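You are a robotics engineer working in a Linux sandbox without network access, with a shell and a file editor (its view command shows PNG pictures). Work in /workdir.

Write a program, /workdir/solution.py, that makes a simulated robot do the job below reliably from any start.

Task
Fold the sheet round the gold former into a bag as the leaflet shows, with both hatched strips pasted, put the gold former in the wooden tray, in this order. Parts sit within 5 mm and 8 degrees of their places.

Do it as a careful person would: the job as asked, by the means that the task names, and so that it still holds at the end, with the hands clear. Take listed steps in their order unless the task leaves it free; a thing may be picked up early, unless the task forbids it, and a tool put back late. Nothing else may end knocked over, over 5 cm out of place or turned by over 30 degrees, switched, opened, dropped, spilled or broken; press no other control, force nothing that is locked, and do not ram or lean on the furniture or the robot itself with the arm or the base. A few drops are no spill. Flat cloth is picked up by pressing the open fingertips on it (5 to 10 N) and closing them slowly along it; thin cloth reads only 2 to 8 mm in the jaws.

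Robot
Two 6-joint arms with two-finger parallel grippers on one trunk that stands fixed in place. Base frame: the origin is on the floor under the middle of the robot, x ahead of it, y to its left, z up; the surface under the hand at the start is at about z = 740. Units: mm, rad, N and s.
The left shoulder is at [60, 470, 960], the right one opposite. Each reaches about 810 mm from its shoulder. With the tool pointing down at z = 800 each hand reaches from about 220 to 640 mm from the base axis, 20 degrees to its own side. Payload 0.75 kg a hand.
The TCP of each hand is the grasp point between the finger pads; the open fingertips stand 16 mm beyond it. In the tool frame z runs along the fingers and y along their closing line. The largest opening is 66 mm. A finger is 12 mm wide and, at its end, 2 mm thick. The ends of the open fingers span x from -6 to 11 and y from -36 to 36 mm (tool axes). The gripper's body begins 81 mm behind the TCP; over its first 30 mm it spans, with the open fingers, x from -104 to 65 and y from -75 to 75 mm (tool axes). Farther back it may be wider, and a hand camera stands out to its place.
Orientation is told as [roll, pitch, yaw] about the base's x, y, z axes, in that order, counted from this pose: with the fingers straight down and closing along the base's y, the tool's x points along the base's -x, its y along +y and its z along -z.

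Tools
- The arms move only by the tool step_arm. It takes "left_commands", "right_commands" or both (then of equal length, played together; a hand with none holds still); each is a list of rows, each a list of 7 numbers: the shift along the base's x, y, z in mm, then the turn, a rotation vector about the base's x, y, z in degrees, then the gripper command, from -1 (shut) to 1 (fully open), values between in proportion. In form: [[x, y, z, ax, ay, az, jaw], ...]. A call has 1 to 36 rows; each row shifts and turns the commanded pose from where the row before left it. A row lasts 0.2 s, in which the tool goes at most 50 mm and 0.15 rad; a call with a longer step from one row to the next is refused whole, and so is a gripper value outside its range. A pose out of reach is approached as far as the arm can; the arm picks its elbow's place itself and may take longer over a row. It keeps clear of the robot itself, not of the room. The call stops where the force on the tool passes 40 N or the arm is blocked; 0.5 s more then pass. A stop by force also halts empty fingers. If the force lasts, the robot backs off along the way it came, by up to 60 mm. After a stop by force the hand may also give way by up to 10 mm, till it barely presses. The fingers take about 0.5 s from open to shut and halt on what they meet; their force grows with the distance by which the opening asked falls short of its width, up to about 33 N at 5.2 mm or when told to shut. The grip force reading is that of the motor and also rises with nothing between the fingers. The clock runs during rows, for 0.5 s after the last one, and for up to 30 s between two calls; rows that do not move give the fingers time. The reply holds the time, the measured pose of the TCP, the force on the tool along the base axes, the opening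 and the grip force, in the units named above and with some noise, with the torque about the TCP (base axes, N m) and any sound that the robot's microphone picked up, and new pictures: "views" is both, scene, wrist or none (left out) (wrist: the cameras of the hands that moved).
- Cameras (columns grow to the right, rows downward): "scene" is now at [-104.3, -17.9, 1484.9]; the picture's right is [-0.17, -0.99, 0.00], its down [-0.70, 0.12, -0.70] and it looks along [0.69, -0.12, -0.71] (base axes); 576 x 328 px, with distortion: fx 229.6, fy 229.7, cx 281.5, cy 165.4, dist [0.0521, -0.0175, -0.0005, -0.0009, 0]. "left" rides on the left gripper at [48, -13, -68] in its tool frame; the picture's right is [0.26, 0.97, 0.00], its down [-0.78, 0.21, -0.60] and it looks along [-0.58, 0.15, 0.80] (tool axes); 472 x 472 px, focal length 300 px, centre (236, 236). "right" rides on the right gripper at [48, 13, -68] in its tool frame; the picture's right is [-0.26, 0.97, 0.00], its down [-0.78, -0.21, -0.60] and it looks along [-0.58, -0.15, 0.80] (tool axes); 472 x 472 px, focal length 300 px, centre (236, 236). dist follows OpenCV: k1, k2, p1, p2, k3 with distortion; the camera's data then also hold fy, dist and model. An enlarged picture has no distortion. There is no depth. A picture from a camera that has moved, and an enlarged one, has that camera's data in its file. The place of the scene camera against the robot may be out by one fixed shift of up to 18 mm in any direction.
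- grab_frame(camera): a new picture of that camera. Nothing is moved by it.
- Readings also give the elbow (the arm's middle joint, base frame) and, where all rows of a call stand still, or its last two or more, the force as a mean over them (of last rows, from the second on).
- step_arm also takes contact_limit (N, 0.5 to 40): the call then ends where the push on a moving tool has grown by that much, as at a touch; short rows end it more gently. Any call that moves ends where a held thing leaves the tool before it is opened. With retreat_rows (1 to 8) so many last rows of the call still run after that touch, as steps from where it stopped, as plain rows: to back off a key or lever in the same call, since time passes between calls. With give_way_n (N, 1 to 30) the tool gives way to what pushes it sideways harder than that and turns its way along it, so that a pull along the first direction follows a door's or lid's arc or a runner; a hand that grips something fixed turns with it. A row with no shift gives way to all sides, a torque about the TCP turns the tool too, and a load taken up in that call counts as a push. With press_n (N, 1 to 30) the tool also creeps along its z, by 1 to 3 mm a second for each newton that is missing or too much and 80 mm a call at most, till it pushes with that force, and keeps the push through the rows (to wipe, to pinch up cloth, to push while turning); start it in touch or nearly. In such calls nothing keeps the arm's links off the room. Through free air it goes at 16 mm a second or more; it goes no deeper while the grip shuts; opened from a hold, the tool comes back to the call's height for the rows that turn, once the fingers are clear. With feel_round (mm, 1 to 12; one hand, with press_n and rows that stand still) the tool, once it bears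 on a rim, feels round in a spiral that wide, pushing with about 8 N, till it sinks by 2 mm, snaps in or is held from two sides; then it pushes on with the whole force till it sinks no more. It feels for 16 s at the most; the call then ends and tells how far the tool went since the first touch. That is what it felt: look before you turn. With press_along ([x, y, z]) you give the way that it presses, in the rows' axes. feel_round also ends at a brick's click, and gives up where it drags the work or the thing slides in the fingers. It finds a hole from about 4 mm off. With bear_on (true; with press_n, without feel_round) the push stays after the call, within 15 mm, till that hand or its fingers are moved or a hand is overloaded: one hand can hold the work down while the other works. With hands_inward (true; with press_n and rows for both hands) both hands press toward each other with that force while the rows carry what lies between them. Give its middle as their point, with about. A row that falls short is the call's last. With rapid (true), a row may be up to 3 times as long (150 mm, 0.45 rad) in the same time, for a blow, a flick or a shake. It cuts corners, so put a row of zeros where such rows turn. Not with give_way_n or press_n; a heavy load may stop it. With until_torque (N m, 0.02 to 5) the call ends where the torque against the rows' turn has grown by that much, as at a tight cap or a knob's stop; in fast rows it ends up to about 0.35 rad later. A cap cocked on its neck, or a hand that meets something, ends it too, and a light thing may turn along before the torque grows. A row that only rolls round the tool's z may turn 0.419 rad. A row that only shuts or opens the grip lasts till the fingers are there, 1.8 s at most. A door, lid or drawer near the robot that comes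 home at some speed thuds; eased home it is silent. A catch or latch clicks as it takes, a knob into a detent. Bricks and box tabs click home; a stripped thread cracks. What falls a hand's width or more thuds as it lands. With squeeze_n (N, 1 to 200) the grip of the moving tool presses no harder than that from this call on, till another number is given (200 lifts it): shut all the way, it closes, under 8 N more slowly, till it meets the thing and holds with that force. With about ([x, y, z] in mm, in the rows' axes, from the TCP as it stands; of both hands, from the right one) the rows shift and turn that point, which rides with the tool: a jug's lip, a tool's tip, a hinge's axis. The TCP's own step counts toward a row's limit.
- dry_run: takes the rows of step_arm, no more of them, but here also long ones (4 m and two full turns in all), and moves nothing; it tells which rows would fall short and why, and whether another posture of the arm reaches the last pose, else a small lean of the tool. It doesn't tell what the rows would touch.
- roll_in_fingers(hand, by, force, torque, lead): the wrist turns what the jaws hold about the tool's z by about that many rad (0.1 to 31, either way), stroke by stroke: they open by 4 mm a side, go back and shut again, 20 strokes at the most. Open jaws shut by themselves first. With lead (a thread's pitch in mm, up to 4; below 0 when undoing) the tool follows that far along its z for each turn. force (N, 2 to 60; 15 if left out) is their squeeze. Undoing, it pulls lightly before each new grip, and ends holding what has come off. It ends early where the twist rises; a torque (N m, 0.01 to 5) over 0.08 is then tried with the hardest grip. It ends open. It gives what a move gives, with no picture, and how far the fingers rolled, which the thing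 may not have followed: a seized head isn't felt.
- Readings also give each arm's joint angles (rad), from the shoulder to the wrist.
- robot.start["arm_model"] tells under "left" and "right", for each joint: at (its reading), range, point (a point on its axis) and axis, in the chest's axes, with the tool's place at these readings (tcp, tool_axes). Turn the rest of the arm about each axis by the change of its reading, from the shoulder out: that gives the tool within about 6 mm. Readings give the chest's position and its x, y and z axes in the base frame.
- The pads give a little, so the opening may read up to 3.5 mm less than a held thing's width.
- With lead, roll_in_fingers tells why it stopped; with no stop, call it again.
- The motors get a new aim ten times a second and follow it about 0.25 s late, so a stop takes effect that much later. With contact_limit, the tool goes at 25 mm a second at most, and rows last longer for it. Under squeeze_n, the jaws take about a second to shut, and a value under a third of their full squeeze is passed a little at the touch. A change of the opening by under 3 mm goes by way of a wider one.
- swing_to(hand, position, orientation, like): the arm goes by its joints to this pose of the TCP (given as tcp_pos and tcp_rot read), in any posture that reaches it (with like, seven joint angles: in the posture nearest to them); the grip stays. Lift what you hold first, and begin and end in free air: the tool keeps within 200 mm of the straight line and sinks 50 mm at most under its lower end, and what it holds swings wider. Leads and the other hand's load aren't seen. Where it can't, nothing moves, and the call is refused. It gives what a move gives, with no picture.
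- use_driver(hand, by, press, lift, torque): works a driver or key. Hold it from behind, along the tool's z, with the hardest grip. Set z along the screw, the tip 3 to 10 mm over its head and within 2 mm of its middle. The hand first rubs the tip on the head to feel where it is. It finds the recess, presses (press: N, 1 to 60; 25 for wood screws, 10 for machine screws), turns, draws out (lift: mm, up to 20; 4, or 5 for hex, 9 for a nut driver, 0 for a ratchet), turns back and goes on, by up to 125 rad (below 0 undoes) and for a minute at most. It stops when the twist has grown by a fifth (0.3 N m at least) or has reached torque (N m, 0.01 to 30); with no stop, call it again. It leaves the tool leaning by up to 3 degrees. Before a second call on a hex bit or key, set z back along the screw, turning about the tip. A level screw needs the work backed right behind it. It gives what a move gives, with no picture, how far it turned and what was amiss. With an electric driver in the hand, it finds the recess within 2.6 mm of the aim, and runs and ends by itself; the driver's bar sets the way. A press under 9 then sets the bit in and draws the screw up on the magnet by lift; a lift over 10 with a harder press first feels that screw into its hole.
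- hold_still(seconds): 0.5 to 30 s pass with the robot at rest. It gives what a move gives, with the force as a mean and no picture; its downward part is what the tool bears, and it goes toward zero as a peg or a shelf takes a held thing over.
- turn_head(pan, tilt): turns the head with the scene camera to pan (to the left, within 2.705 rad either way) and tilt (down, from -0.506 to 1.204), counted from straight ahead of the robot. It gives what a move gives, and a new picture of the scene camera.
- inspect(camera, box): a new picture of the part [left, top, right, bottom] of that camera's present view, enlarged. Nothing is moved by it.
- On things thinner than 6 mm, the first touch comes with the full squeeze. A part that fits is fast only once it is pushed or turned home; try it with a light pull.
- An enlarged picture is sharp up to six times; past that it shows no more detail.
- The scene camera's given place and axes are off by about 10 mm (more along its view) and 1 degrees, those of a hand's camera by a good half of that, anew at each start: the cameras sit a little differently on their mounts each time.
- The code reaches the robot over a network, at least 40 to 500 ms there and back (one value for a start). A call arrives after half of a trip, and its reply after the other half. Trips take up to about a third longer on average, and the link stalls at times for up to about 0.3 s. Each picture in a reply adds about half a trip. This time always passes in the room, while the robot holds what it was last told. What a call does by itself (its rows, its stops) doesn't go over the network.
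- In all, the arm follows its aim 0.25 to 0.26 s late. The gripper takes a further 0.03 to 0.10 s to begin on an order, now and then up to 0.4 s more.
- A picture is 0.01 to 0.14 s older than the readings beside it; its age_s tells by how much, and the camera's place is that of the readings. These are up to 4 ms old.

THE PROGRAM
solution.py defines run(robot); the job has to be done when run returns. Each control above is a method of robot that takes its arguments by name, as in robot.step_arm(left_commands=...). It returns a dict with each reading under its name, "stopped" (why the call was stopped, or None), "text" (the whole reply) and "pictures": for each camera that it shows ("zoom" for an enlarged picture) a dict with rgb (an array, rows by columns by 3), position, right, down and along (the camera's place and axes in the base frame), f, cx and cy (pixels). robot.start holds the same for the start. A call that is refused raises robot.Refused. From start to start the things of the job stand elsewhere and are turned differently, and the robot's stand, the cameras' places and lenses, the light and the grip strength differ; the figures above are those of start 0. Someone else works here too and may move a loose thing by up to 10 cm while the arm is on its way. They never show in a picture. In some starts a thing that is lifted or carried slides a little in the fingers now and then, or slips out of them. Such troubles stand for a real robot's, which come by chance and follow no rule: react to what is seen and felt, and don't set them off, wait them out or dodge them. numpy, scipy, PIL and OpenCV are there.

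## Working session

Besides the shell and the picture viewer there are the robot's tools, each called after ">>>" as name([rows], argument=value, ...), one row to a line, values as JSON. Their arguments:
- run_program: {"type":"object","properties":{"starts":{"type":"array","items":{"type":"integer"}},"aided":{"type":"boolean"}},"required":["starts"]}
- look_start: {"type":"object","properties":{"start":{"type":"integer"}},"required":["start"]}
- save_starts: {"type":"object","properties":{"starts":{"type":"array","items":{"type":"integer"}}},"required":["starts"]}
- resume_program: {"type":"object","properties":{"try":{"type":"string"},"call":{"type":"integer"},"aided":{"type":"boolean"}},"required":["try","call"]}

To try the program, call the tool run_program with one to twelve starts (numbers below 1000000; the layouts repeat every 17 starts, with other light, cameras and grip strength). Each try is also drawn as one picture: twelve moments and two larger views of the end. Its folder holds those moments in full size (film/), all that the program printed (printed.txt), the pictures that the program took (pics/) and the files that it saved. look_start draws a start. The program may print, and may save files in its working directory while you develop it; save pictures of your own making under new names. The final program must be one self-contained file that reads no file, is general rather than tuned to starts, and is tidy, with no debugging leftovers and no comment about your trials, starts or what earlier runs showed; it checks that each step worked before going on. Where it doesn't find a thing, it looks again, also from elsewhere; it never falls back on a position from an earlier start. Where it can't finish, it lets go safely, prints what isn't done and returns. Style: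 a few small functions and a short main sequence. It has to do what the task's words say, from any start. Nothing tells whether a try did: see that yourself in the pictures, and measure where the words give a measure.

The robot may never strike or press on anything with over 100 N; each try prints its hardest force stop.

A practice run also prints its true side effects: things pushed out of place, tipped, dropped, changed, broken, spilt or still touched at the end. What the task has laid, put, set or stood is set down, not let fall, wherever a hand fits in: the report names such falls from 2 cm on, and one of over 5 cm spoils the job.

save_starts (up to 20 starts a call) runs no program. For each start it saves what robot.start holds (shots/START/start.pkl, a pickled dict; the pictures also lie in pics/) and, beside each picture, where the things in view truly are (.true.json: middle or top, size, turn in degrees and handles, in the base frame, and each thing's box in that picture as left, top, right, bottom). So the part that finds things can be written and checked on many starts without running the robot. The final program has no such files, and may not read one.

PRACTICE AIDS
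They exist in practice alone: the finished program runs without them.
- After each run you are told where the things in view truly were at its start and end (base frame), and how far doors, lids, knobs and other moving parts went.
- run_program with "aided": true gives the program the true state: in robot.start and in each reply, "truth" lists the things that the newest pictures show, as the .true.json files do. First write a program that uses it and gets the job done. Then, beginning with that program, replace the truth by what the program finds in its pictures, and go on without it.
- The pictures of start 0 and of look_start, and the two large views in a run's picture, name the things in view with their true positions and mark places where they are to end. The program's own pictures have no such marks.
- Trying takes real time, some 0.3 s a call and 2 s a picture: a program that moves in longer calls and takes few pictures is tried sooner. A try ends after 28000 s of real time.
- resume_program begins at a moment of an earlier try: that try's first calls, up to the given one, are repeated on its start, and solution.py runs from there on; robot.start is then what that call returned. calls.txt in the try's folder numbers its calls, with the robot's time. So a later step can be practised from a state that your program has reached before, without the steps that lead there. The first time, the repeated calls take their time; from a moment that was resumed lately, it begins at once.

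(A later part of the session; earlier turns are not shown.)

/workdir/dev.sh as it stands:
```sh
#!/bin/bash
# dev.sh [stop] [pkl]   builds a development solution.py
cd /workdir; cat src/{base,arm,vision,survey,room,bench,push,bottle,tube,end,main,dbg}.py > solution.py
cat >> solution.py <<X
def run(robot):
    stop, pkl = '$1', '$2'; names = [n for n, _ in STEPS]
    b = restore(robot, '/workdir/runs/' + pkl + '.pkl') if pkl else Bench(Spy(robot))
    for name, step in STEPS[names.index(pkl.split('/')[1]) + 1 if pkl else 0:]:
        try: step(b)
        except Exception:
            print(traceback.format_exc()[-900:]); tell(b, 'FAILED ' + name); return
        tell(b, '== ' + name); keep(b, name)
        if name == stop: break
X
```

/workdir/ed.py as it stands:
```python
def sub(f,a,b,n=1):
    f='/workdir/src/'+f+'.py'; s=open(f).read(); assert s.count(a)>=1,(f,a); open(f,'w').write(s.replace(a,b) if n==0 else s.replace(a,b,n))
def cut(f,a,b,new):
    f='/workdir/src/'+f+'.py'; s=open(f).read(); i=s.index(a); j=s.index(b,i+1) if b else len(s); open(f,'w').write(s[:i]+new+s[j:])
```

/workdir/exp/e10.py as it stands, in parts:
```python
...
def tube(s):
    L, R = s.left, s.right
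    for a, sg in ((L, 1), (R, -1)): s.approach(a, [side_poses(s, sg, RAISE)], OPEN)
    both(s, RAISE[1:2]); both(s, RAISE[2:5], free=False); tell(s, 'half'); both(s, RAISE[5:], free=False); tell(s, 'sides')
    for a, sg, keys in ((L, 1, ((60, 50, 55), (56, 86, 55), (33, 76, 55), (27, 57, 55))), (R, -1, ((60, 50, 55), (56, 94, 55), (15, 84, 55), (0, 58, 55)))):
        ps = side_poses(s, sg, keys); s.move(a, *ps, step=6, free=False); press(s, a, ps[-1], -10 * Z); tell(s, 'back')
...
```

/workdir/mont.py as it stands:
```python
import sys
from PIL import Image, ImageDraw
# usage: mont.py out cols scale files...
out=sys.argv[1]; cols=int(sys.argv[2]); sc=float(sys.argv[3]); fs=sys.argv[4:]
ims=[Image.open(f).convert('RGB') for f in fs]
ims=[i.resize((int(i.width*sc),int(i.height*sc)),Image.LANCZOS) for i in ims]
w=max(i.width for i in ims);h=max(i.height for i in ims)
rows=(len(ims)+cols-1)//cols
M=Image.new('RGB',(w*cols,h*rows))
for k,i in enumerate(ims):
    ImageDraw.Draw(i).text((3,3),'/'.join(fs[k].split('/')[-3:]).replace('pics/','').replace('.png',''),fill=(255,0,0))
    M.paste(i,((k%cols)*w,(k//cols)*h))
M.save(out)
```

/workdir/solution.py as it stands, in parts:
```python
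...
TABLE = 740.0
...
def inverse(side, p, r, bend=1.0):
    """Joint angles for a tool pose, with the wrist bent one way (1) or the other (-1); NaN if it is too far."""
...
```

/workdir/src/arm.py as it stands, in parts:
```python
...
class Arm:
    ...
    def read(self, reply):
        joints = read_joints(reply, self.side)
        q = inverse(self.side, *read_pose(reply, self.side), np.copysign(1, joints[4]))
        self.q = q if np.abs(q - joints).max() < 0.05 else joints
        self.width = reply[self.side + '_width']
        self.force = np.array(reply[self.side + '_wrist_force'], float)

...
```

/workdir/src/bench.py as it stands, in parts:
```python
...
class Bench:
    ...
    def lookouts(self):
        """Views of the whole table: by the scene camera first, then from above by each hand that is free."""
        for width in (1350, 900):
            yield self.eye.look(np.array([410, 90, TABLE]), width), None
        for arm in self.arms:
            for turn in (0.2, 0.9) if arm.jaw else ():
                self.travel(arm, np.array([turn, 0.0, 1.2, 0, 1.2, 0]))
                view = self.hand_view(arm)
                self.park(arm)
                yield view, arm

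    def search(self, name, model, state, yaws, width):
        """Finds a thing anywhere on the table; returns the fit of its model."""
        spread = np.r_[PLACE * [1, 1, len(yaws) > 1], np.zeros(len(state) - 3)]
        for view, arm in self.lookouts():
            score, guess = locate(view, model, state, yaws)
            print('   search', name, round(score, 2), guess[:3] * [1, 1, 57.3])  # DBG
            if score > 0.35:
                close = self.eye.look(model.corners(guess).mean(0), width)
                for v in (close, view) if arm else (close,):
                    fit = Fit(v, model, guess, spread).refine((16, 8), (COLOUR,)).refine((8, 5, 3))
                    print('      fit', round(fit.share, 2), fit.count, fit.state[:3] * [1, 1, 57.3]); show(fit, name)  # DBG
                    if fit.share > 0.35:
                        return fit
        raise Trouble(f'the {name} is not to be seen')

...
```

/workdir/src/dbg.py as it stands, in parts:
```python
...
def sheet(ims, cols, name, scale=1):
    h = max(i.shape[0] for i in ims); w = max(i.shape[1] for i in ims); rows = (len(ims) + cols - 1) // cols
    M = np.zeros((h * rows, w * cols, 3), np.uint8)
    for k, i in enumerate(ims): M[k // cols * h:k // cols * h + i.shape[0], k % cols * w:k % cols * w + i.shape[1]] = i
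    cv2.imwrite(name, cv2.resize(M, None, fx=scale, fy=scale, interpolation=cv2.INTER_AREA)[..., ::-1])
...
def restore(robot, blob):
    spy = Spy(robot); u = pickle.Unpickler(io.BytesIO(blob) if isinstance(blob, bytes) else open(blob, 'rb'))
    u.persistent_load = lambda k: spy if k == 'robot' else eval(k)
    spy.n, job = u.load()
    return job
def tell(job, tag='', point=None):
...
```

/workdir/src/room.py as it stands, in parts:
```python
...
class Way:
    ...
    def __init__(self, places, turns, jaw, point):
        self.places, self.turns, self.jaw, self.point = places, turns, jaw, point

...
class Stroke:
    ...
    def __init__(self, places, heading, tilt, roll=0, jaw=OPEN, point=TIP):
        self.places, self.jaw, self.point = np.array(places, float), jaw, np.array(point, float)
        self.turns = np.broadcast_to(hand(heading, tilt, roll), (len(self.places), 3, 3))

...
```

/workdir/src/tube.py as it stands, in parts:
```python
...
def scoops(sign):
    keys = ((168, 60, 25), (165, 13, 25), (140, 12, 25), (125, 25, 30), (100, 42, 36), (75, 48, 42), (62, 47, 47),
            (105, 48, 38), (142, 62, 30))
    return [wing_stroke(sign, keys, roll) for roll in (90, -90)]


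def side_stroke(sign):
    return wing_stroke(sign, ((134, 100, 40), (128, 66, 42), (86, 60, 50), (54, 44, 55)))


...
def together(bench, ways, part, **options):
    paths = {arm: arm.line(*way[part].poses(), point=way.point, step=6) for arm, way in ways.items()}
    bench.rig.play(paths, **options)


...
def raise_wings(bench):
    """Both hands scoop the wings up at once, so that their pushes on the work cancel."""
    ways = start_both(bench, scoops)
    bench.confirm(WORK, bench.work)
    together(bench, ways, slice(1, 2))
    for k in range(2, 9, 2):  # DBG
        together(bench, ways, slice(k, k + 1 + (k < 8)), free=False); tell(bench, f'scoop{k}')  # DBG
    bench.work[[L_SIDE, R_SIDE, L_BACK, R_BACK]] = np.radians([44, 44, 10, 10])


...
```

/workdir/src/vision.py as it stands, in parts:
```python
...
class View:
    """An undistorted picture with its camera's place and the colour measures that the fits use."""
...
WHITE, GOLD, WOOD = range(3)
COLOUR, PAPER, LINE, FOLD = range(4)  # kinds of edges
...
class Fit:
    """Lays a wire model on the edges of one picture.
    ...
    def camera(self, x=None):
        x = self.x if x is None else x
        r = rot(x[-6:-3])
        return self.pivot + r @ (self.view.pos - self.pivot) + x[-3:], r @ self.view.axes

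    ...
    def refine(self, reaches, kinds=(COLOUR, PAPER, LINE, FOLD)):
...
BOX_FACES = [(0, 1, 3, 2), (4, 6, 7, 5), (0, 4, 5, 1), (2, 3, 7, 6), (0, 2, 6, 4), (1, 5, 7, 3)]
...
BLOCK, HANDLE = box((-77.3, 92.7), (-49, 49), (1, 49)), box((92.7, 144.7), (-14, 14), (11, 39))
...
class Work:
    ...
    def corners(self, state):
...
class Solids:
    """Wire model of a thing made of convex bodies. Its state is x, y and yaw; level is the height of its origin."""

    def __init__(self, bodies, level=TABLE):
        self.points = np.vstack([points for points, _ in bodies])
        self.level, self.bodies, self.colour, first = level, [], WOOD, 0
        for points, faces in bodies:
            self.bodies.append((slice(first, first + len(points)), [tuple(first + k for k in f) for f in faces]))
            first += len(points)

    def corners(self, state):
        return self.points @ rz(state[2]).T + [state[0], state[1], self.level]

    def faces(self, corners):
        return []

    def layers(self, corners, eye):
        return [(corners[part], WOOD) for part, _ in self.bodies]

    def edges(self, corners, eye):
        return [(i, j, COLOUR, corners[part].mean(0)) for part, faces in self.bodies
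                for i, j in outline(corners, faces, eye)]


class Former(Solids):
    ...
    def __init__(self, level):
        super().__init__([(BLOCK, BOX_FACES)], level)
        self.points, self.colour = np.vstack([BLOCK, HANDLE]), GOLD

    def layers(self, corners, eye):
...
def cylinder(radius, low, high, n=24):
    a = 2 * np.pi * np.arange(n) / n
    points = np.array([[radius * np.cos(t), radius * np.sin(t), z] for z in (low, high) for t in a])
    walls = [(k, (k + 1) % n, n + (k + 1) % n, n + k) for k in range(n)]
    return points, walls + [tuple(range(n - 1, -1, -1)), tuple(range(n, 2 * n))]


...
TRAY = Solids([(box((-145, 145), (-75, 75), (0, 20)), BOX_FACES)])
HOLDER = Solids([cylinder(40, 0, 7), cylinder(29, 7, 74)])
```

>>> run_program(starts=[0], aided=true)

```text
start 0: the program ran to its end; ended at 427 s after 155 calls; force stops 0; side effects: none; picture: runs/047_start0/film.png
truly, at the start (base frame, mm): white scored sheet middle [352.0, 237.0, 740.0], turned -88.0 degrees; gold former middle [386.0, 238.0, 765.0], turned -88.0 degrees; tray top [466.0, -188.0, 745.0], turned -100.0 degrees; white scored sheet right point flap middle [262.0, 106.0, 759.0], turned to -0.0 degrees (shut 90.0, open 0.0); white scored sheet right back flap middle [358.0, 108.0, 760.0], turned to 6.4 degrees (shut 90.0, open 0.0); paste bottle middle [430.0, 430.0, 821.0], turned -90.0 degrees; white scored sheet right tuck flap middle [263.0, 158.0, 746.0], turned to -0.0 degrees (shut 90.0, open 0.0); white scored sheet right side flap middle [357.0, 162.0, 746.0], turned to 11.4 degrees (shut 90.0, open 0.0); white scored sheet left back flap middle [348.0, 365.0, 760.0], turned to 6.4 degrees (shut 90.0, open 0.0); white scored sheet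 left point flap middle [251.0, 359.0, 759.0], turned to -0.0 degrees (shut 90.0, open 0.0); white scored sheet left side flap middle [351.0, 311.0, 745.0], turned to 11.4 degrees (shut 90.0, open 0.0); white scored sheet left tuck flap middle [257.0, 307.0, 745.0], turned to -0.0 degrees (shut 90.0, open 0.0); white scored sheet bottom flap middle [250.0, 233.0, 748.0], turned to 19.9 degrees (shut 90.0, open 0.0); wooden tray middle [466.0, -188.0, 750.0], turned -100.0 degrees
truly, at the end (base frame, mm): white scored sheet middle [358.0, 158.0, 740.0], turned -87.0 degrees; gold former middle [391.0, 159.0, 765.0], turned -87.0 degrees; tray top [466.0, -188.0, 745.0], turned -100.0 degrees; paste bottle middle [430.0, 428.0, 821.0], turned -90.0 degrees; white scored sheet left back flap middle [353.0, 276.0, 783.0], turned to 7.4 degrees (shut 90.0, open 0.0); white scored sheet left point flap middle [256.0, 270.0, 782.0], turned to -0.0 degrees (shut 90.0, open 0.0); white scored sheet left side flap middle [356.0, 230.0, 753.0], turned to 29.0 degrees (shut 90.0, open 0.0); white scored sheet left tuck flap middle [262.0, 225.0, 753.0], turned to -0.0 degrees (shut 90.0, open 0.0)
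truly, parts that move: white scored sheet right point flap turns from 90 (shut) to 0 (open) degrees: -0 at the start, -0 to -0 on the way, -0 at the end; white scored sheet right back flap turns from 90 (shut) to 0 (open) degrees: 6.4 at the start, 4.9 to 10.8 on the way, 7.6 at the end; white scored sheet right tuck flap turns from 90 (shut) to 0 (open) degrees: -0 at the start, -0 to -0 on the way, -0 at the end; white scored sheet right side flap turns from 90 (shut) to 0 (open) degrees: 11.4 at the start, 8 to 61.7 on the way, 29.7 at the end; white scored sheet left back flap turns from 90 (shut) to 0 (open) degrees: 6.4 at the start, 6.4 to 11.3 on the way, 7.4 at the end; white scored sheet left point flap turns from 90 (shut) to 0 (open) degrees: -0 at the start, -0 to -0 on the way, -0 at the end; white scored sheet left side flap turns from 90 (shut) to 0 (open) degrees: 11.4 at the start, 11.4 to 65.2 on the way, 29 at the end; white scored sheet left tuck flap turns from 90 (shut) to 0 (open) degrees: -0 at the start, -0 to -0 on the way, -0 at the end
2] [26.8 -0.1 50.3] [-1.8 -1.2  1.5]
   blue [-0. -0.  0. -0. -0. -0. -0. -0. -0. -0. -0. -0. -0. -0. -0. -0.] [16. 16. 15. 15. 16. 15. 15. 15. 16. 16. 15. 16. 15. 16. 15. 14.] [1 1 1 1 1 1 1 1 1 1 1 1 1 1 1 1]
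   nozzle [45.5  0.4 81.2] [26.8 -0.1 50.3] [-4.5  0.4  1.5]
== pasted t=288 LS=12 LB=6 RS=11 RB=5 LT=-0 RT=-0 LP=-0 RP=-0 B=20 | sheet [ 4.6 -1.4  0. ] -0 t0 | former [ 4.9 -1.3  0. ] -0 t0  (103)
KEPT pasted call 104 t 289.5
   confirm 0.89 358 [-0.3 -0.1 -0.1]
scoop2 t=314 LS=24 LB=11 RS=24 RB=11 LT=-0 RT=-0 LP=-0 RP=-0 B=20 | sheet [ 5.6 -1.5  0. ] -0 t0 | former [ 4.9 -2.3  0. ] -0 t0  (112)
scoop4 t=317 LS=65 LB=9 RS=62 RB=8 LT=-0 RT=-0 LP=-0 RP=-0 B=20 | sheet [ 5.6 -1.5  0. ] -0 t0 | former [ 4.9 -2.3  0. ] -0 t0  (114)
scoop6 t=321 LS=41 LB=8 RS=40 RB=8 LT=-0 RT=-0 LP=-0 RP=-0 B=20 | sheet [ 5.6 -1.5  0. ] -0 t0 | former [ 4.9 -2.3  0. ] -0 t0  (116)
scoop8 t=324 LS=32 LB=8 RS=30 RB=8 LT=-0 RT=-0 LP=-0 RP=-0 B=20 | sheet [ 5.6 -1.5  0. ] -0 t0 | former [ 4.9 -2.3  0. ] -0 t0  (118)
sides t=341 LS=31 LB=8 RS=30 RB=8 LT=-0 RT=-0 LP=-0 RP=-0 B=20 | sheet [ 5.6 -1.5  0. ] -0 t0 | former [ 4.9 -2.3  0. ] -0 t0  (122)
back t=347 LS=29 LB=7 RS=30 RB=8 LT=-0 RT=-0 LP=-0 RP=-0 B=20 | sheet [ 5.6 -1.5  0. ] -0 t0 | former [ 4.9 -2.3  0. ] -0 t0  (125)
back t=354 LS=29 LB=7 RS=30 RB=8 LT=-0 RT=-0 LP=-0 RP=-0 B=20 | sheet [ 5.6 -1.5  0. ] -0 t0 | former [ 4.9 -2.3  0. ] -0 t0  (128)
== tube t=382 LS=29 LB=7 RS=30 RB=8 LT=-0 RT=-0 LP=-0 RP=-0 B=20 | sheet [ 5.6 -1.5  0. ] -0 t0 | former [ 4.9 -2.3  0. ] -0 t0  (135)
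KEPT tube call 136 t 382.7
   search tray 0.95 [ 462.2 -191.4  -10. ]
      fit 0.91 103 [ 462.  -188.1  -10.3]
   search sheet 0.19 [ 432.6  194.5 -155. ]
   search sheet 0.19 [ 436.4  181.5 -165. ]
   search sheet 0.0 [352.3 159.2   3.2]
   search sheet 0.0 [352.3 159.2   3.2]
   search sheet 0.0 [352.3 159.2   3.2]
   search sheet 0.0 [352.3 159.2   3.2]
Traceback (most recent call last):
  File "solution.py", line 1758, in run
    try: step(b)
         ~~~~^^^
  File "solution.py", line 1667, in lay_out_tube
    bench.find_work()
    ~~~~~~~~~~~~~~~^^
  File "solution.py", line 1031, in find_work
    fit = self.search('sheet', WORK, self.work, ALL_YAWS, 560)
  File "solution.py", line 1022, in search
    raise Trouble(f'the {name} is not to be seen')
<run_path>.Trouble: the sheet is not to be seen

FAILED turned t=426 LS=29 LB=7 RS=30 RB=8 LT=-0 RT=-0 LP=-0 RP=-0 B=20 | sheet [ 5.6 -1.5  0. ] -0 t0 | former [ 4.9 -2.3  0. ] -0 t0  (155)
```

```bash
cd /workdir && head -62 runs/047_start0/printed.txt | cut -c1-330; ls runs/047_start0/*.jpg | xargs -n1 basename | tr '\n' ' '; python mont.py pics/m1.png 3 0.9 runs/047_start0/v*Tscoop*.jpg runs/047_start0/v*Tsides*.jpg  $(ls runs/047_start0/pics/*left.png | tail -1)
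```

```text
   search holder 0.55 [426.3 407.5   0. ]
      fit 0.46 47 [437.6 412.7   0. ]
   search tray 0.94 [ 480.3 -207.1  -10. ]
      fit 0.92 104 [ 480.2 -204.   -10.4]
   search sheet 0.83 [363.4 221.1   5. ]
      fit 0.81 336 [363.4 221.8   2.6]
0.91 [15.6 -3.9  5.4] 0.89 [ 1.7 -1.5  5.2] 0.93 [-0.  -0.7  1.5] 0.65 [3.3 0.8 2.9] 0.65 [-1.2 -0.4 -1.5] 0.77 [ 0.5  0.5 -0. ] 0.8 [-1.2  0.4 -1. ] 0.78 [-3.  -1.5  2.1] 0.79 [-0.7 -0.3  1. ] 0.74 [ 0.3  0.6 -0.1] fingers 0.74
   search sheet 0.85 [348.8 239.7   5. ]
      fit 0.95 399 [348.1 238.9   2.9]
0.73 [-0.6  5.1  7.1] 0.8 [2.  1.1 0.2] 0.87 [ 0.9 -2.1  0.1] 0.84 [0.3 0.3 1.2] 0.84 [ 0.6 -0.3  0.1] 0.81 [ 1.  -0.1  0.6] 0.85 [-1.6 -0.8 -0.5] 0.74 [-0.9 -0.7 -1.3] 0.67 [-0. -1.  4.] 0.77 [ 0.4  0.8 -0.5] fingers 0.78
   search sheet 0.85 [348.2 238.2   5. ]
      fit 0.95 393 [346.8 237.9   2.5]
== ready t=156 LS=11 LB=6 RS=11 RB=6 LT=-0 RT=-0 LP=-0 RP=-0 B=20 | sheet [ 5.2 -1.2  0. ] -1 t0 | former [ 5.5 -1.7  0. ] -1 t0  (40)
KEPT ready call 41 t 158.1
   search holder 0.56 [412.8 426.4   0. ]
      fit 0.5 51 [423.  431.4   0. ]
   search tray 0.94 [ 462.3 -191.3  -10. ]
      fit 0.94 103 [ 462.  -188.1  -10.3]
   search sheet 0.85 [347.7 238.2   5. ]
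      fit 0.95 397 [346.8 237.9   2.5]
   stations 20.0 63
   plan 1 [350.3 158.    2.5] [0. 0. 4. 8.]
   confirm 0.94 375 [ 0. -0. -0.]
   pushed by left to [350.3 158.    2.5]
   search sheet 0.89 [353.2 158.    5. ]
      fit 0.88 374 [352.3 159.2   3.2]
== laid t=183 LS=12 LB=6 RS=12 RB=6 LT=-0 RT=-0 LP=-0 RP=-0 B=20 | sheet [ 4.6 -1.4  0. ] -0 t0 | former [ 4.9 -1.3  0. ] -0 t0  (56)
KEPT laid call 57 t 184.9
   search holder 0.67 [409.4 419.6   0. ]
      fit 0.12 12 [408.6 421.5   0. ]
   search holder 0.67 [410.5 421.2   0. ]
      fit 0.15 15 [408.8 421.7   0. ]
   search holder 0.0 [0. 0. 0.]
   search holder 0.47 [ 537.3 -190.     0. ]
      fit 0.02 2 [ 530.1 -186.     0. ]
      fit 0.14 7 [ 534.8 -199.6    0. ]
   search holder 0.0 [0. 0. 0.]
   search holder 0.73 [417.5 419.2   0. ]
      fit 0.59 59 [423.1 431.5   0. ]
   band [425.7 430.1 859. ]
   band [426.5 430.2 859. ]
   nozzle [44.2  0.9 73.1] [28.8  0.1 49.2] [-3.8  0.9  0.9]
   nozzle [47.9 -0.5 77.6] [29.  -0.6 49.1] [-4.5 -0.7  1.1]
   nozzle [47.5 -0.3 77.9] [28.9 -0.6 49.1] [-3.8 -1.2  1. ]
   nozzle [45.4  0.5 81.2] [26.8 -0.1 50.3] [-1.8 -1.2  1.5]
   blue [-0. -0.  0. -0. -0. -0. -0. -0. -0. -0. -0. -0. -0. -0. -0. -0.] [16. 16. 15. 15. 16. 15. 15. 15. 16. 16. 15. 16. 15. 16. 15. 14.] [1 1 1 1 1 1 1 1 1 1 1 1 1 1 1 1]
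   nozzle [45.5  0.4 81.2] [26.8 -0.1 50.3] [-4.5  0.4  1.5]
== pasted t=288 LS=12 LB=6 RS=11 RB=5 LT=-0 RT=-0 LP=-0 RP=-0 B=20 | sheet [ 4.6 -1.4  0. ] -0 t0 | former [ 4.9 -1.3  0. ] -0 t0  (103)
KEPT pasted call 104 t 289.5
   confirm 0.89 358 [-0.3 -0.1 -0.1]
scoop2 t=314 LS=24 LB=11 RS=24 RB=11 LT=-0 RT=-0 LP=-0 RP=-0 B=20 | sheet [ 5.6 -1.5  0. ] -0 t0 | former [ 4.9 -2.3  0. ] -0 t0  (112)
scoop4 t=317 LS=65 LB=9 RS=62 RB=8 LT=-0 RT=-0 LP=-0 RP=-0 B=20 | sheet [ 5.6 -1.5  0. ] -0 t0 | former [ 4.9 -2.3  0. ] -0 t0  (114)
scoop6 t=321 LS=41 LB=8 RS=40 RB=8 LT=-0 RT=-0 LP=-0 RP=-0 B=20 | sheet [ 5.6 -1.5  0. ] -0 t0 | former [ 4.9 -2.3  0. ] -0 t0  (116)
scoop8 t=324 LS=32 LB=8 RS=30 RB=8 LT=-0 RT=-0 LP=-0 RP=-0 B=20 | sheet [ 5.6 -1.5  0. ] -0 t0 | former [ 4.9 -2.3  0. ] -0 t0  (118)
sides t=341 LS=31 LB=8 RS=30 RB=8 LT=-0 RT=-0 LP=-0 RP=-0 B=20 | sheet [ 5.6 -1.5  0. ] -0 t0 | former [ 4.9 -2.3  0. ] -0 t0  (122)
back t=347 LS=29 LB=7 RS=30 RB=8 LT=-0 RT=-0 LP=-0 RP=-0 B=20 | sheet [ 5.6 -1.5  0. ] -0 t0 | former [ 4.9 -2.3  0. ] -0 t0  (125)
back t=354 LS=29 LB=7 RS=30 RB=8 LT=-0 RT=-0 LP=-0 RP=-0 B=20 | sheet [ 5.6 -1.5  0. ] -0 t0 | former [ 4.9 -2.3  0. ] -0 t0  (128)
== tube t=382 LS=29 LB=7 RS=30 RB=8 LT=-0 RT=-0 LP=-0 RP=-0 B=20 | sheet [ 5.6 -1.5  0. ] -0 t0 | former [ 4.9 -2.3  0. ] -0 t0  (135)
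KEPT tube call 136 t 382.7
   search tray 0.95 [ 462.2 -191.4  -10. ]
      fit 0.91 103 [ 462.  -188.1  -10.3]
   search sheet 0.19 [ 432.6  194.5 -155. ]
v005_holder.jpg v007_tray.jpg v009_sheet.jpg v025_sheet.jpg v039_sheet.jpg v040_T==.jpg v043_holder.jpg v045_tray.jpg v047_sheet.jpg v055_sheet.jpg v056_T==.jpg v059_holder.jpg v061_holder.jpg v068_holder.jpg v075_holder.jpg v097_paste.jpg v103_T==.jpg v112_Tscoop2.jpg v114_Tscoop4.jpg v116_Tscoop6.jpg v118_Tscoop8.jpg v122_Tsides.jpg v125_Tback.jpg v128_Tback.jpg v135_T==.jpg v138_tray.jpg v155_TFAILED.jpg 
```

View /workdir/pics/m1.png

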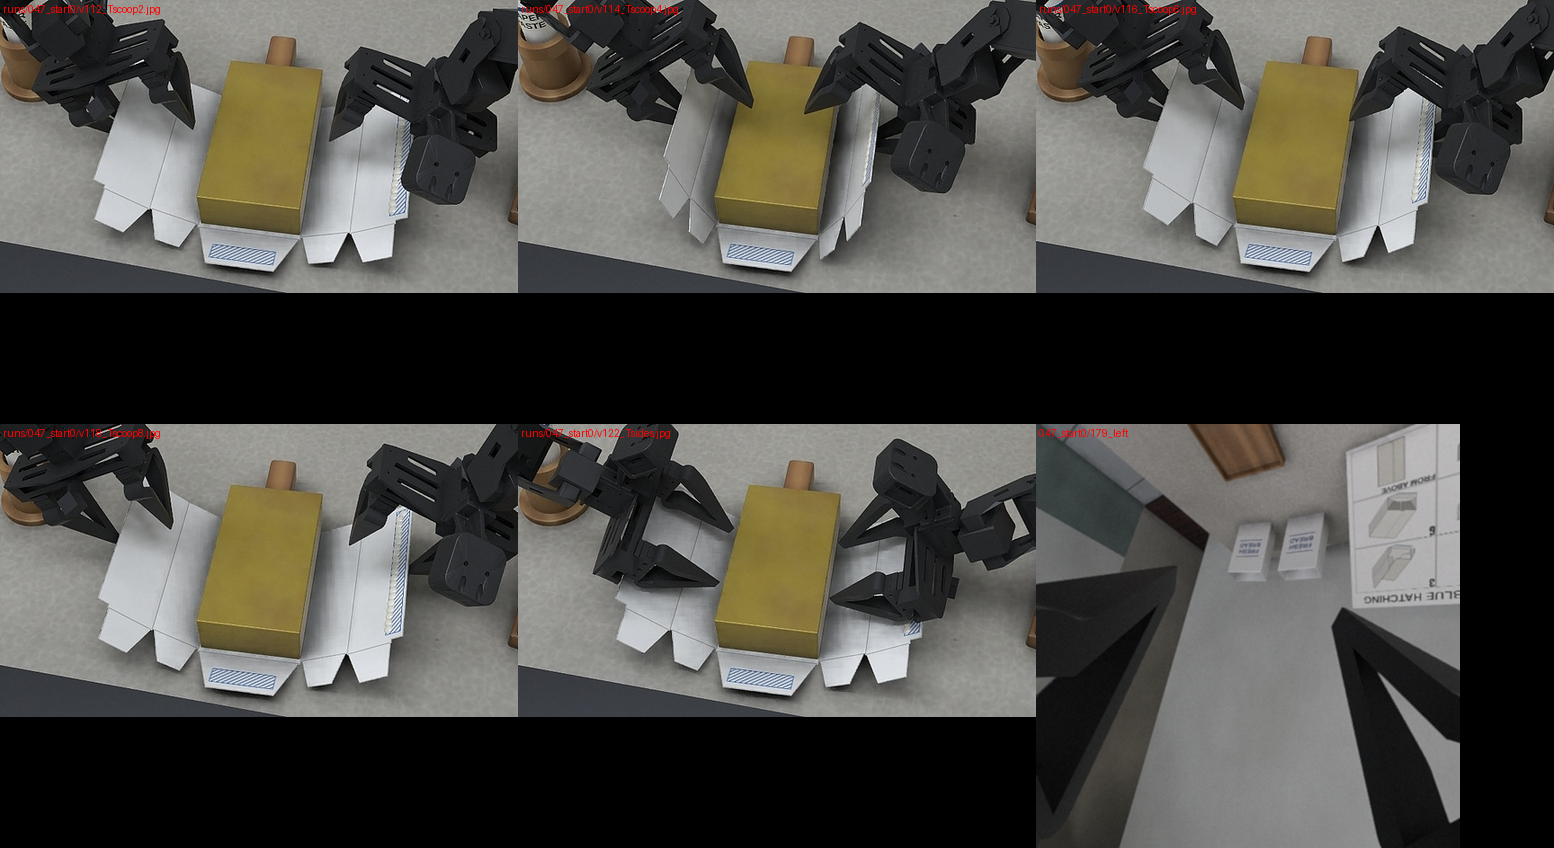

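```bash
cd /workdir && ls -l --time-style=+%T runs/047_start0/*.jpg runs/047_start0/pics/*.png | awk '{print $6,$7}' | sed 's/runs.047_start0.//' | sort | awk 'NR%4==0' | tr '\n' ';'; python - <<'E'
from ed import *
cut('tube','    keys = ((168, 60, 25)','    return [wing','''    keys = ((168, 60, 25), (165, 13, 25), (140, 12, 25), (125, 25, 30), (100, 42, 36), (75, 48, 42), (51, 43, 47),
            (105, 48, 38), (142, 62, 30))
''')
sub('tube','((134, 100, 40), (128, 66, 42), (86, 60, 50), (54, 44, 55))','((147, 100, 32), (143, 52, 34), (118, 68, 44), (86, 76, 52), (54, 44, 55))')
cut('tube','    for k in range(2, 9, 2)','    bench.work[[L_SIDE','''    together(bench, ways, slice(2, -2), free=False)
    bench.robot.hold_still(seconds=5)
    tell(bench, 'raised')  # DBG
    together(bench, ways, slice(-2, None), free=False)
    tell(bench, 'released')  # DBG
''')
sub('tube','[44, 44, 10, 10]','[40, 40, 8, 8]')
sub('bench','[turn, 0.0, 1.2, 0, 1.2, 0]','[turn, 0, 1.45, 0, 2, 0]')
sub('bench','(0.2, 0.9)','(0.3, 0.9)')
sub('bench','fit = Fit(v, model, guess, spread).refine((16, 8), (COLOUR,))','fit = Fit(v, model, guess, spread).refine((24, 14, 8), (COLOUR,))')
sub('vision','''    def __init__(self, bodies, level=TABLE):
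        self.points = np.vstack([points for points, _ in bodies])
''','''    def __init__(self, bodies, level=TABLE, cover=np.zeros((0, 3))):
        self.points = np.vstack([points for points, _ in bodies] + [cover])
''')
sub('vision','''        return [(corners[part], WOOD) for part, _ in self.bodies]
''','''        cover = corners[self.bodies[-1][0].stop:]
        return [(corners[part], WOOD) for part, _ in self.bodies] + [(cover, WHITE)] * (len(cover) > 0)
''')
sub('vision','''        super().__init__([(BLOCK, BOX_FACES)], level)
        self.points, self.colour = np.vstack([BLOCK, HANDLE]), GOLD
''','''        super().__init__([(BLOCK, BOX_FACES)], level, HANDLE)
        self.colour = GOLD
''')
sub('vision','''Its state is x, y and yaw; level is the height of its origin."""''','''Its state is x, y and yaw.

    level is the height of its origin, and cover a body of another colour that may hide a part of it.
    """''')
sub('vision','cylinder(29, 7, 74)])','cylinder(29, 7, 74)], cover=cylinder(19, 72, 144)[0])')
E
export OMP_NUM_THREADS=1 OPENBLAS_NUM_THREADS=1; python plan1.py 4 11 13 21 28 30; python mont.py pics/m1.png 3 0.8 runs/047_start0/v0{05,43,59}_holder.jpg
```

```text
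00:00:00 pics/003_scene.png;00:00:00 pics/007_zoom.png;00:00:00 pics/012_left.png;00:00:00 pics/018_left.png;00:00:00 pics/025_left.png;00:00:00 pics/035_zoom.png;00:00:00 pics/041_right.png;00:00:00 pics/047_right.png;00:00:00 pics/053_right.png;00:00:00 pics/060_zoom.png;00:00:00 pics/064_zoom.png;00:00:00 pics/075_zoom.png;00:00:00 pics/080_zoom.png;00:00:00 pics/090_zoom.png;00:00:00 pics/102_left.png;00:00:00 pics/117_left.png;00:00:00 pics/131_zoom.png;00:00:00 pics/146_zoom.png;00:00:00 pics/159_zoom.png;00:00:00 pics/172_zoom.png;00:00:00 pics/184_right.png;03:33:19 v007_tray.jpg;03:35:09 v040_T==.jpg;03:35:38 v055_sheet.jpg;03:35:56 v068_holder.jpg;03:37:45 v112_Tscoop2.jpg;03:38:21 v122_Tsides.jpg;03:39:18 v138_tray.jpg;4 [348. 166.  -4.] ok 2x2(11) -> [346. 176.  10.] room 9 1s
       ok 5x10(18) 3x6(11) 2x3(11) 5x1(20) 6x2(20) 5x1(9) -> [382. 137. -69.] room 8 8s
11 [330. 203.  -7.] ok 6x3(12) -> [331. 172.  13.] room 9 1s
       ok 5x10(8) 1x3(7) 5x9(7) 3x3(30) 2x2(9) -> [ 335.  121. -108.] room 6 9s
13 [ 439.  254. -151.] ok 3x6(8) 4x3(6) 7x10(17) -> [ 364.  222. -186.] room 9 4s
       ok 2x9(7) 6x6(8) 1x8(12) -> [398. 202. -98.] room 12 3s
21 [348. 166.  -4.] ok 2x2(11) -> [343. 172.  10.] room 10 1s
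       ok 5x12(1) 5x2(-2) 3x4(-2) -> [354. 127. -95.] room 10 2s
28 [330. 203.  -7.] ok 6x3(12) -> [333. 166.  13.] room 12 1s
       ok 5x9(10) 5x6(-3) 1x7(6) -> [362. 123. -76.] room 7 3s
30 [ 439.  254. -151.] ok 7x7(8) 5x6(9) 3x2(21) 2x1(21) -> [ 364.  227. -190.] room 11 5s
       ok 6x3(38) 2x11(28) 6x4(26) -> [352. 219. -85.] room 11 3s
```

View /workdir/pics/m1.png

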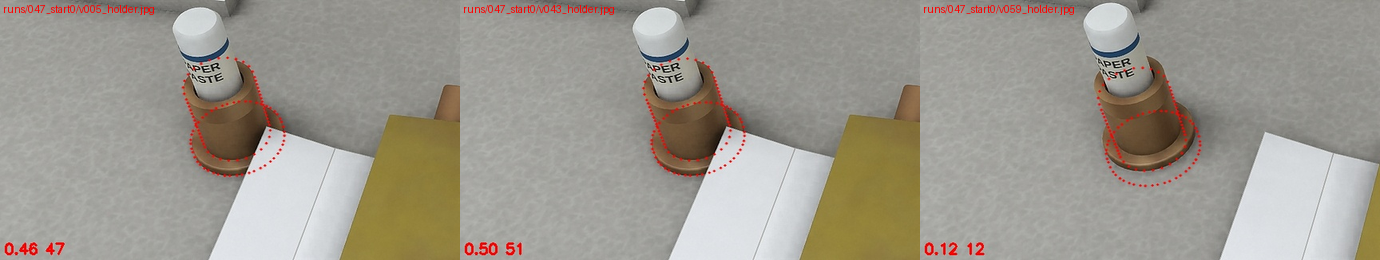

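```bash
cd /workdir && ./dev.sh "" 047_start0/pasted
```

```text
(no output)
```

>>> resume_program(try="047_start0", call=104, aided=true)

```text
start 0: the program ran to its end; ended at 431 s after 49 calls; force stops 0; side effects: none; picture: runs/048_start0/film.png
truly, at the start (base frame, mm): white scored sheet middle [352.0, 237.0, 740.0], turned -88.0 degrees; gold former middle [386.0, 238.0, 765.0], turned -88.0 degrees; tray top [466.0, -188.0, 745.0], turned -100.0 degrees; white scored sheet right point flap middle [262.0, 106.0, 759.0], turned to -0.0 degrees (shut 90.0, open 0.0); white scored sheet right back flap middle [358.0, 108.0, 760.0], turned to 6.4 degrees (shut 90.0, open 0.0); paste bottle middle [430.0, 430.0, 821.0], turned -90.0 degrees; white scored sheet right tuck flap middle [263.0, 158.0, 746.0], turned to -0.0 degrees (shut 90.0, open 0.0); white scored sheet right side flap middle [357.0, 162.0, 746.0], turned to 11.4 degrees (shut 90.0, open 0.0); white scored sheet left back flap middle [348.0, 365.0, 760.0], turned to 6.4 degrees (shut 90.0, open 0.0); white scored sheet left point flap middle [251.0, 359.0, 759.0], turned to -0.0 degrees (shut 90.0, open 0.0); white scored sheet left side flap middle [351.0, 311.0, 745.0], turned to 11.4 degrees (shut 90.0, open 0.0); white scored sheet left tuck flap middle [257.0, 307.0, 745.0], turned to -0.0 degrees (shut 90.0, open 0.0); white scored sheet bottom flap middle [250.0, 233.0, 748.0], turned to 19.9 degrees (shut 90.0, open 0.0); wooden tray middle [466.0, -188.0, 750.0], turned -100.0 degrees
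truly, at the end (base frame, mm): white scored sheet middle [358.0, 157.0, 740.0], turned -87.0 degrees; gold former middle [392.0, 158.0, 765.0], turned -87.0 degrees; tray top [466.0, -188.0, 745.0], turned -100.0 degrees; paste bottle middle [430.0, 428.0, 821.0], turned -90.0 degrees; white scored sheet left side flap middle [357.0, 207.0, 766.0], turned to 91.7 degrees (shut 90.0, open 0.0); white scored sheet left back flap middle [358.0, 175.0, 790.0], turned to 89.1 degrees (shut 90.0, open 0.0); white scored sheet left tuck flap middle [264.0, 202.0, 765.0], turned to -0.0 degrees (shut 90.0, open 0.0); white scored sheet left point flap middle [261.0, 173.0, 790.0], turned to 0.0 degrees (shut 90.0, open 0.0); white scored sheet right back flap middle [360.0, 138.0, 791.0], turned to 91.0 degrees (shut 90.0, open 0.0)
truly, parts that move: white scored sheet right point flap turns from 90 (shut) to 0 (open) degrees: -0 at the start, -0 to -0 on the way, -0 at the end; white scored sheet right back flap turns from 90 (shut) to 0 (open) degrees: 6.4 at the start, 4.9 to 91 on the way, 91 at the end; white scored sheet right tuck flap turns from 90 (shut) to 0 (open) degrees: -0 at the start, -0 to -0 on the way, -0 at the end; white scored sheet right side flap turns from 90 (shut) to 0 (open) degrees: 11.4 at the start, 8 to 90 on the way, 90 at the end; white scored sheet left back flap turns from 90 (shut) to 0 (open) degrees: 6.4 at the start, 6.4 to 89.2 on the way, 89.1 at the end; white scored sheet left point flap turns from 90 (shut) to 0 (open) degrees: -0 at the start, -0 to -0 on the way, 0 at the end; white scored sheet left side flap turns from 90 (shut) to 0 (open) degrees: 11.4 at the start, 11.4 to 91.7 on the way, 91.7 at the end; white scored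 sheet left tuck flap turns from 90 (shut) to 0 (open) degrees: -0 at the start, -0 to -0 on the way, -0 at the end
   confirm 0.88 354 [-0.3 -0.1 -0.1]
raised t=322 LS=91 LB=8 RS=89 RB=7 LT=-0 RT=-0 LP=-0 RP=-0 B=20 | sheet [ 5.5 -2.5  0. ] -0 t0 | former [ 5.8 -3.4  0. ] -0 t0  (113)
released t=327 LS=49 LB=7 RS=47 RB=7 LT=-0 RT=-0 LP=-0 RP=-0 B=20 | sheet [ 5.5 -2.5  0. ] -0 t0 | former [ 5.8 -3.4  0. ] -0 t0  (115)
sides t=345 LS=86 LB=7 RS=85 RB=7 LT=-0 RT=-0 LP=-0 RP=-0 B=20 | sheet [ 5.5 -2.5  0. ] -0 t0 | former [ 5.8 -3.4  0. ] -0 t0  (119)
back t=351 LS=92 LB=89 RS=86 RB=7 LT=-0 RT=-0 LP=-0 RP=-0 B=20 | sheet [ 5.5 -2.5  0. ] -0 t0 | former [ 5.8 -3.4  0. ] -0 t0  (122)
back t=358 LS=92 LB=89 RS=90 RB=91 LT=-0 RT=-0 LP=-0 RP=-0 B=20 | sheet [ 5.5 -2.5  0. ] -0 t0 | former [ 5.8 -3.4  0. ] -0 t0  (125)
== tube t=386 LS=92 LB=89 RS=90 RB=91 LT=-0 RT=-0 LP=0 RP=-0 B=20 | sheet [ 5.5 -2.5  0. ] -0 t0 | former [ 5.8 -3.4  0. ] -0 t0  (132)
KEPT tube call 133 t 387.1
   search tray 0.94 [ 461.8 -191.4  -10. ]
      fit 0.93 103 [ 462.  -188.1  -10.3]
   search sheet 0.0 [352.3 159.2   3.2]
   search sheet 0.09 [431.6 250.1 -70. ]
   search sheet 0.0 [352.3 159.2   3.2]
   search sheet 0.21 [382.3 110.3  35. ]
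   search sheet 0.0 [352.3 159.2   3.2]
   search sheet 0.36 [367. 194. -15.]
      fit 0.09 22 [362.4 195.9 -10.3]
      fit 0.22 9 [372.8 187.2 -15.1]
Traceback (most recent call last):
  File "solution.py", line 1765, in run
    try: step(b)
         ~~~~^^^
  File "solution.py", line 1674, in lay_out_tube
    bench.find_work()
    ~~~~~~~~~~~~~~~^^
  File "solution.py", line 1035, in find_work
    fit = self.search('sheet', WORK, self.work, ALL_YAWS, 560)
  File "solution.py", line 1026, in search
    raise Trouble(f'the {name} is not to be seen')
<run_path>.Trouble: the sheet is not to be seen

FAILED turned t=431 LS=92 LB=89 RS=90 RB=91 LT=-0 RT=-0 LP=0 RP=-0 B=20 | sheet [ 5.5 -2.5  0. ] -0 t0 | former [ 5.8 -3.4  0. ] -0 t0  (153)
```

```bash
cd /workdir; cut -c1-200 runs/048_start0/printed.txt
```

```text
   confirm 0.88 354 [-0.3 -0.1 -0.1]
raised t=322 LS=91 LB=8 RS=89 RB=7 LT=-0 RT=-0 LP=-0 RP=-0 B=20 | sheet [ 5.5 -2.5  0. ] -0 t0 | former [ 5.8 -3.4  0. ] -0 t0  (113)
released t=327 LS=49 LB=7 RS=47 RB=7 LT=-0 RT=-0 LP=-0 RP=-0 B=20 | sheet [ 5.5 -2.5  0. ] -0 t0 | former [ 5.8 -3.4  0. ] -0 t0  (115)
sides t=345 LS=86 LB=7 RS=85 RB=7 LT=-0 RT=-0 LP=-0 RP=-0 B=20 | sheet [ 5.5 -2.5  0. ] -0 t0 | former [ 5.8 -3.4  0. ] -0 t0  (119)
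back t=351 LS=92 LB=89 RS=86 RB=7 LT=-0 RT=-0 LP=-0 RP=-0 B=20 | sheet [ 5.5 -2.5  0. ] -0 t0 | former [ 5.8 -3.4  0. ] -0 t0  (122)
back t=358 LS=92 LB=89 RS=90 RB=91 LT=-0 RT=-0 LP=-0 RP=-0 B=20 | sheet [ 5.5 -2.5  0. ] -0 t0 | former [ 5.8 -3.4  0. ] -0 t0  (125)
== tube t=386 LS=92 LB=89 RS=90 RB=91 LT=-0 RT=-0 LP=0 RP=-0 B=20 | sheet [ 5.5 -2.5  0. ] -0 t0 | former [ 5.8 -3.4  0. ] -0 t0  (132)
KEPT tube call 133 t 387.1
   search tray 0.94 [ 461.8 -191.4  -10. ]
      fit 0.93 103 [ 462.  -188.1  -10.3]
   search sheet 0.0 [352.3 159.2   3.2]
   search sheet 0.09 [431.6 250.1 -70. ]
   search sheet 0.0 [352.3 159.2   3.2]
   search sheet 0.21 [382.3 110.3  35. ]
   search sheet 0.0 [352.3 159.2   3.2]
   search sheet 0.36 [367. 194. -15.]
      fit 0.09 22 [362.4 195.9 -10.3]
      fit 0.22 9 [372.8 187.2 -15.1]
Traceback (most recent call last):
  File "solution.py", line 1765, in run
    try: step(b)
         ~~~~^^^
  File "solution.py", line 1674, in lay_out_tube
    bench.find_work()
    ~~~~~~~~~~~~~~~^^
  File "solution.py", line 1035, in find_work
    fit = self.search('sheet', WORK, self.work, ALL_YAWS, 560)
  File "solution.py", line 1026, in search
    raise Trouble(f'the {name} is not to be seen')
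<run_path>.Trouble: the sheet is not to be seen

FAILED turned t=431 LS=92 LB=89 RS=90 RB=91 LT=-0 RT=-0 LP=0 RP=-0 B=20 | sheet [ 5.5 -2.5  0. ] -0 t0 | former [ 5.8 -3.4  0. ] -0 t0  (153)
```

```bash
cd /workdir && cat > lib.py <<'E'
import time,sys,json,glob
for f in 'base arm vision survey room bench push bottle tube end main dbg'.split(): exec(open(f'/workdir/src/{f}.py').read())
class Fk: start={}; Refused=0
def pic(p):
    p=p.replace('.png',''); d=json.load(open(p+'.json')); d['rgb']=cv2.imread(p+'.png')[...,::-1].copy(); return d
def load(p,b=None):
    if p.endswith('npz'):
        d=dict(np.load(p)); v=View(d); v.state=d['state']; return v
    v=View(pic(p))
    if b is None: return v
    if 'zoom' in p: v.pos,v.axes=b.eye.camera(None,b.eye.errors); return v
    A=b.left if 'left' in p else b.right; r=v.axes@A.mount[1].T; q=inverse(A.side,v.pos-r@A.mount[0],r,np.sign(A.aim[4])); v.pos,v.axes=A.camera(q,A.errors); return v
def masks(v):
    o=v.rgb.copy(); o[v.gold]=255,255,0; o[v.wood]=255,0,0; o[v.dark]=0,0,120; return o
E
cat > t.py <<'E'
exec(open('lib.py').read())
b=restore(Fk(),'runs/048_start0/tube.pkl'); P=sorted(glob.glob('runs/048_start0/pics/*.png'))[-8:]; print(P)
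V=[load(P[k],b) for k in (0,1,7)]; ims=[v.rgb for v in V]+[masks(v) for v in V]
sheet(ims,3,'pics/m1.png',0.9)
E
python t.py
```

```text
['runs/048_start0/pics/171_zoom.png', 'runs/048_start0/pics/172_zoom.png', 'runs/048_start0/pics/175_left.png', 'runs/048_start0/pics/178_left.png', 'runs/048_start0/pics/183_right.png', 'runs/048_start0/pics/186_right.png', 'runs/048_start0/pics/188_zoom.png', 'runs/048_start0/pics/190_zoom.png']
```

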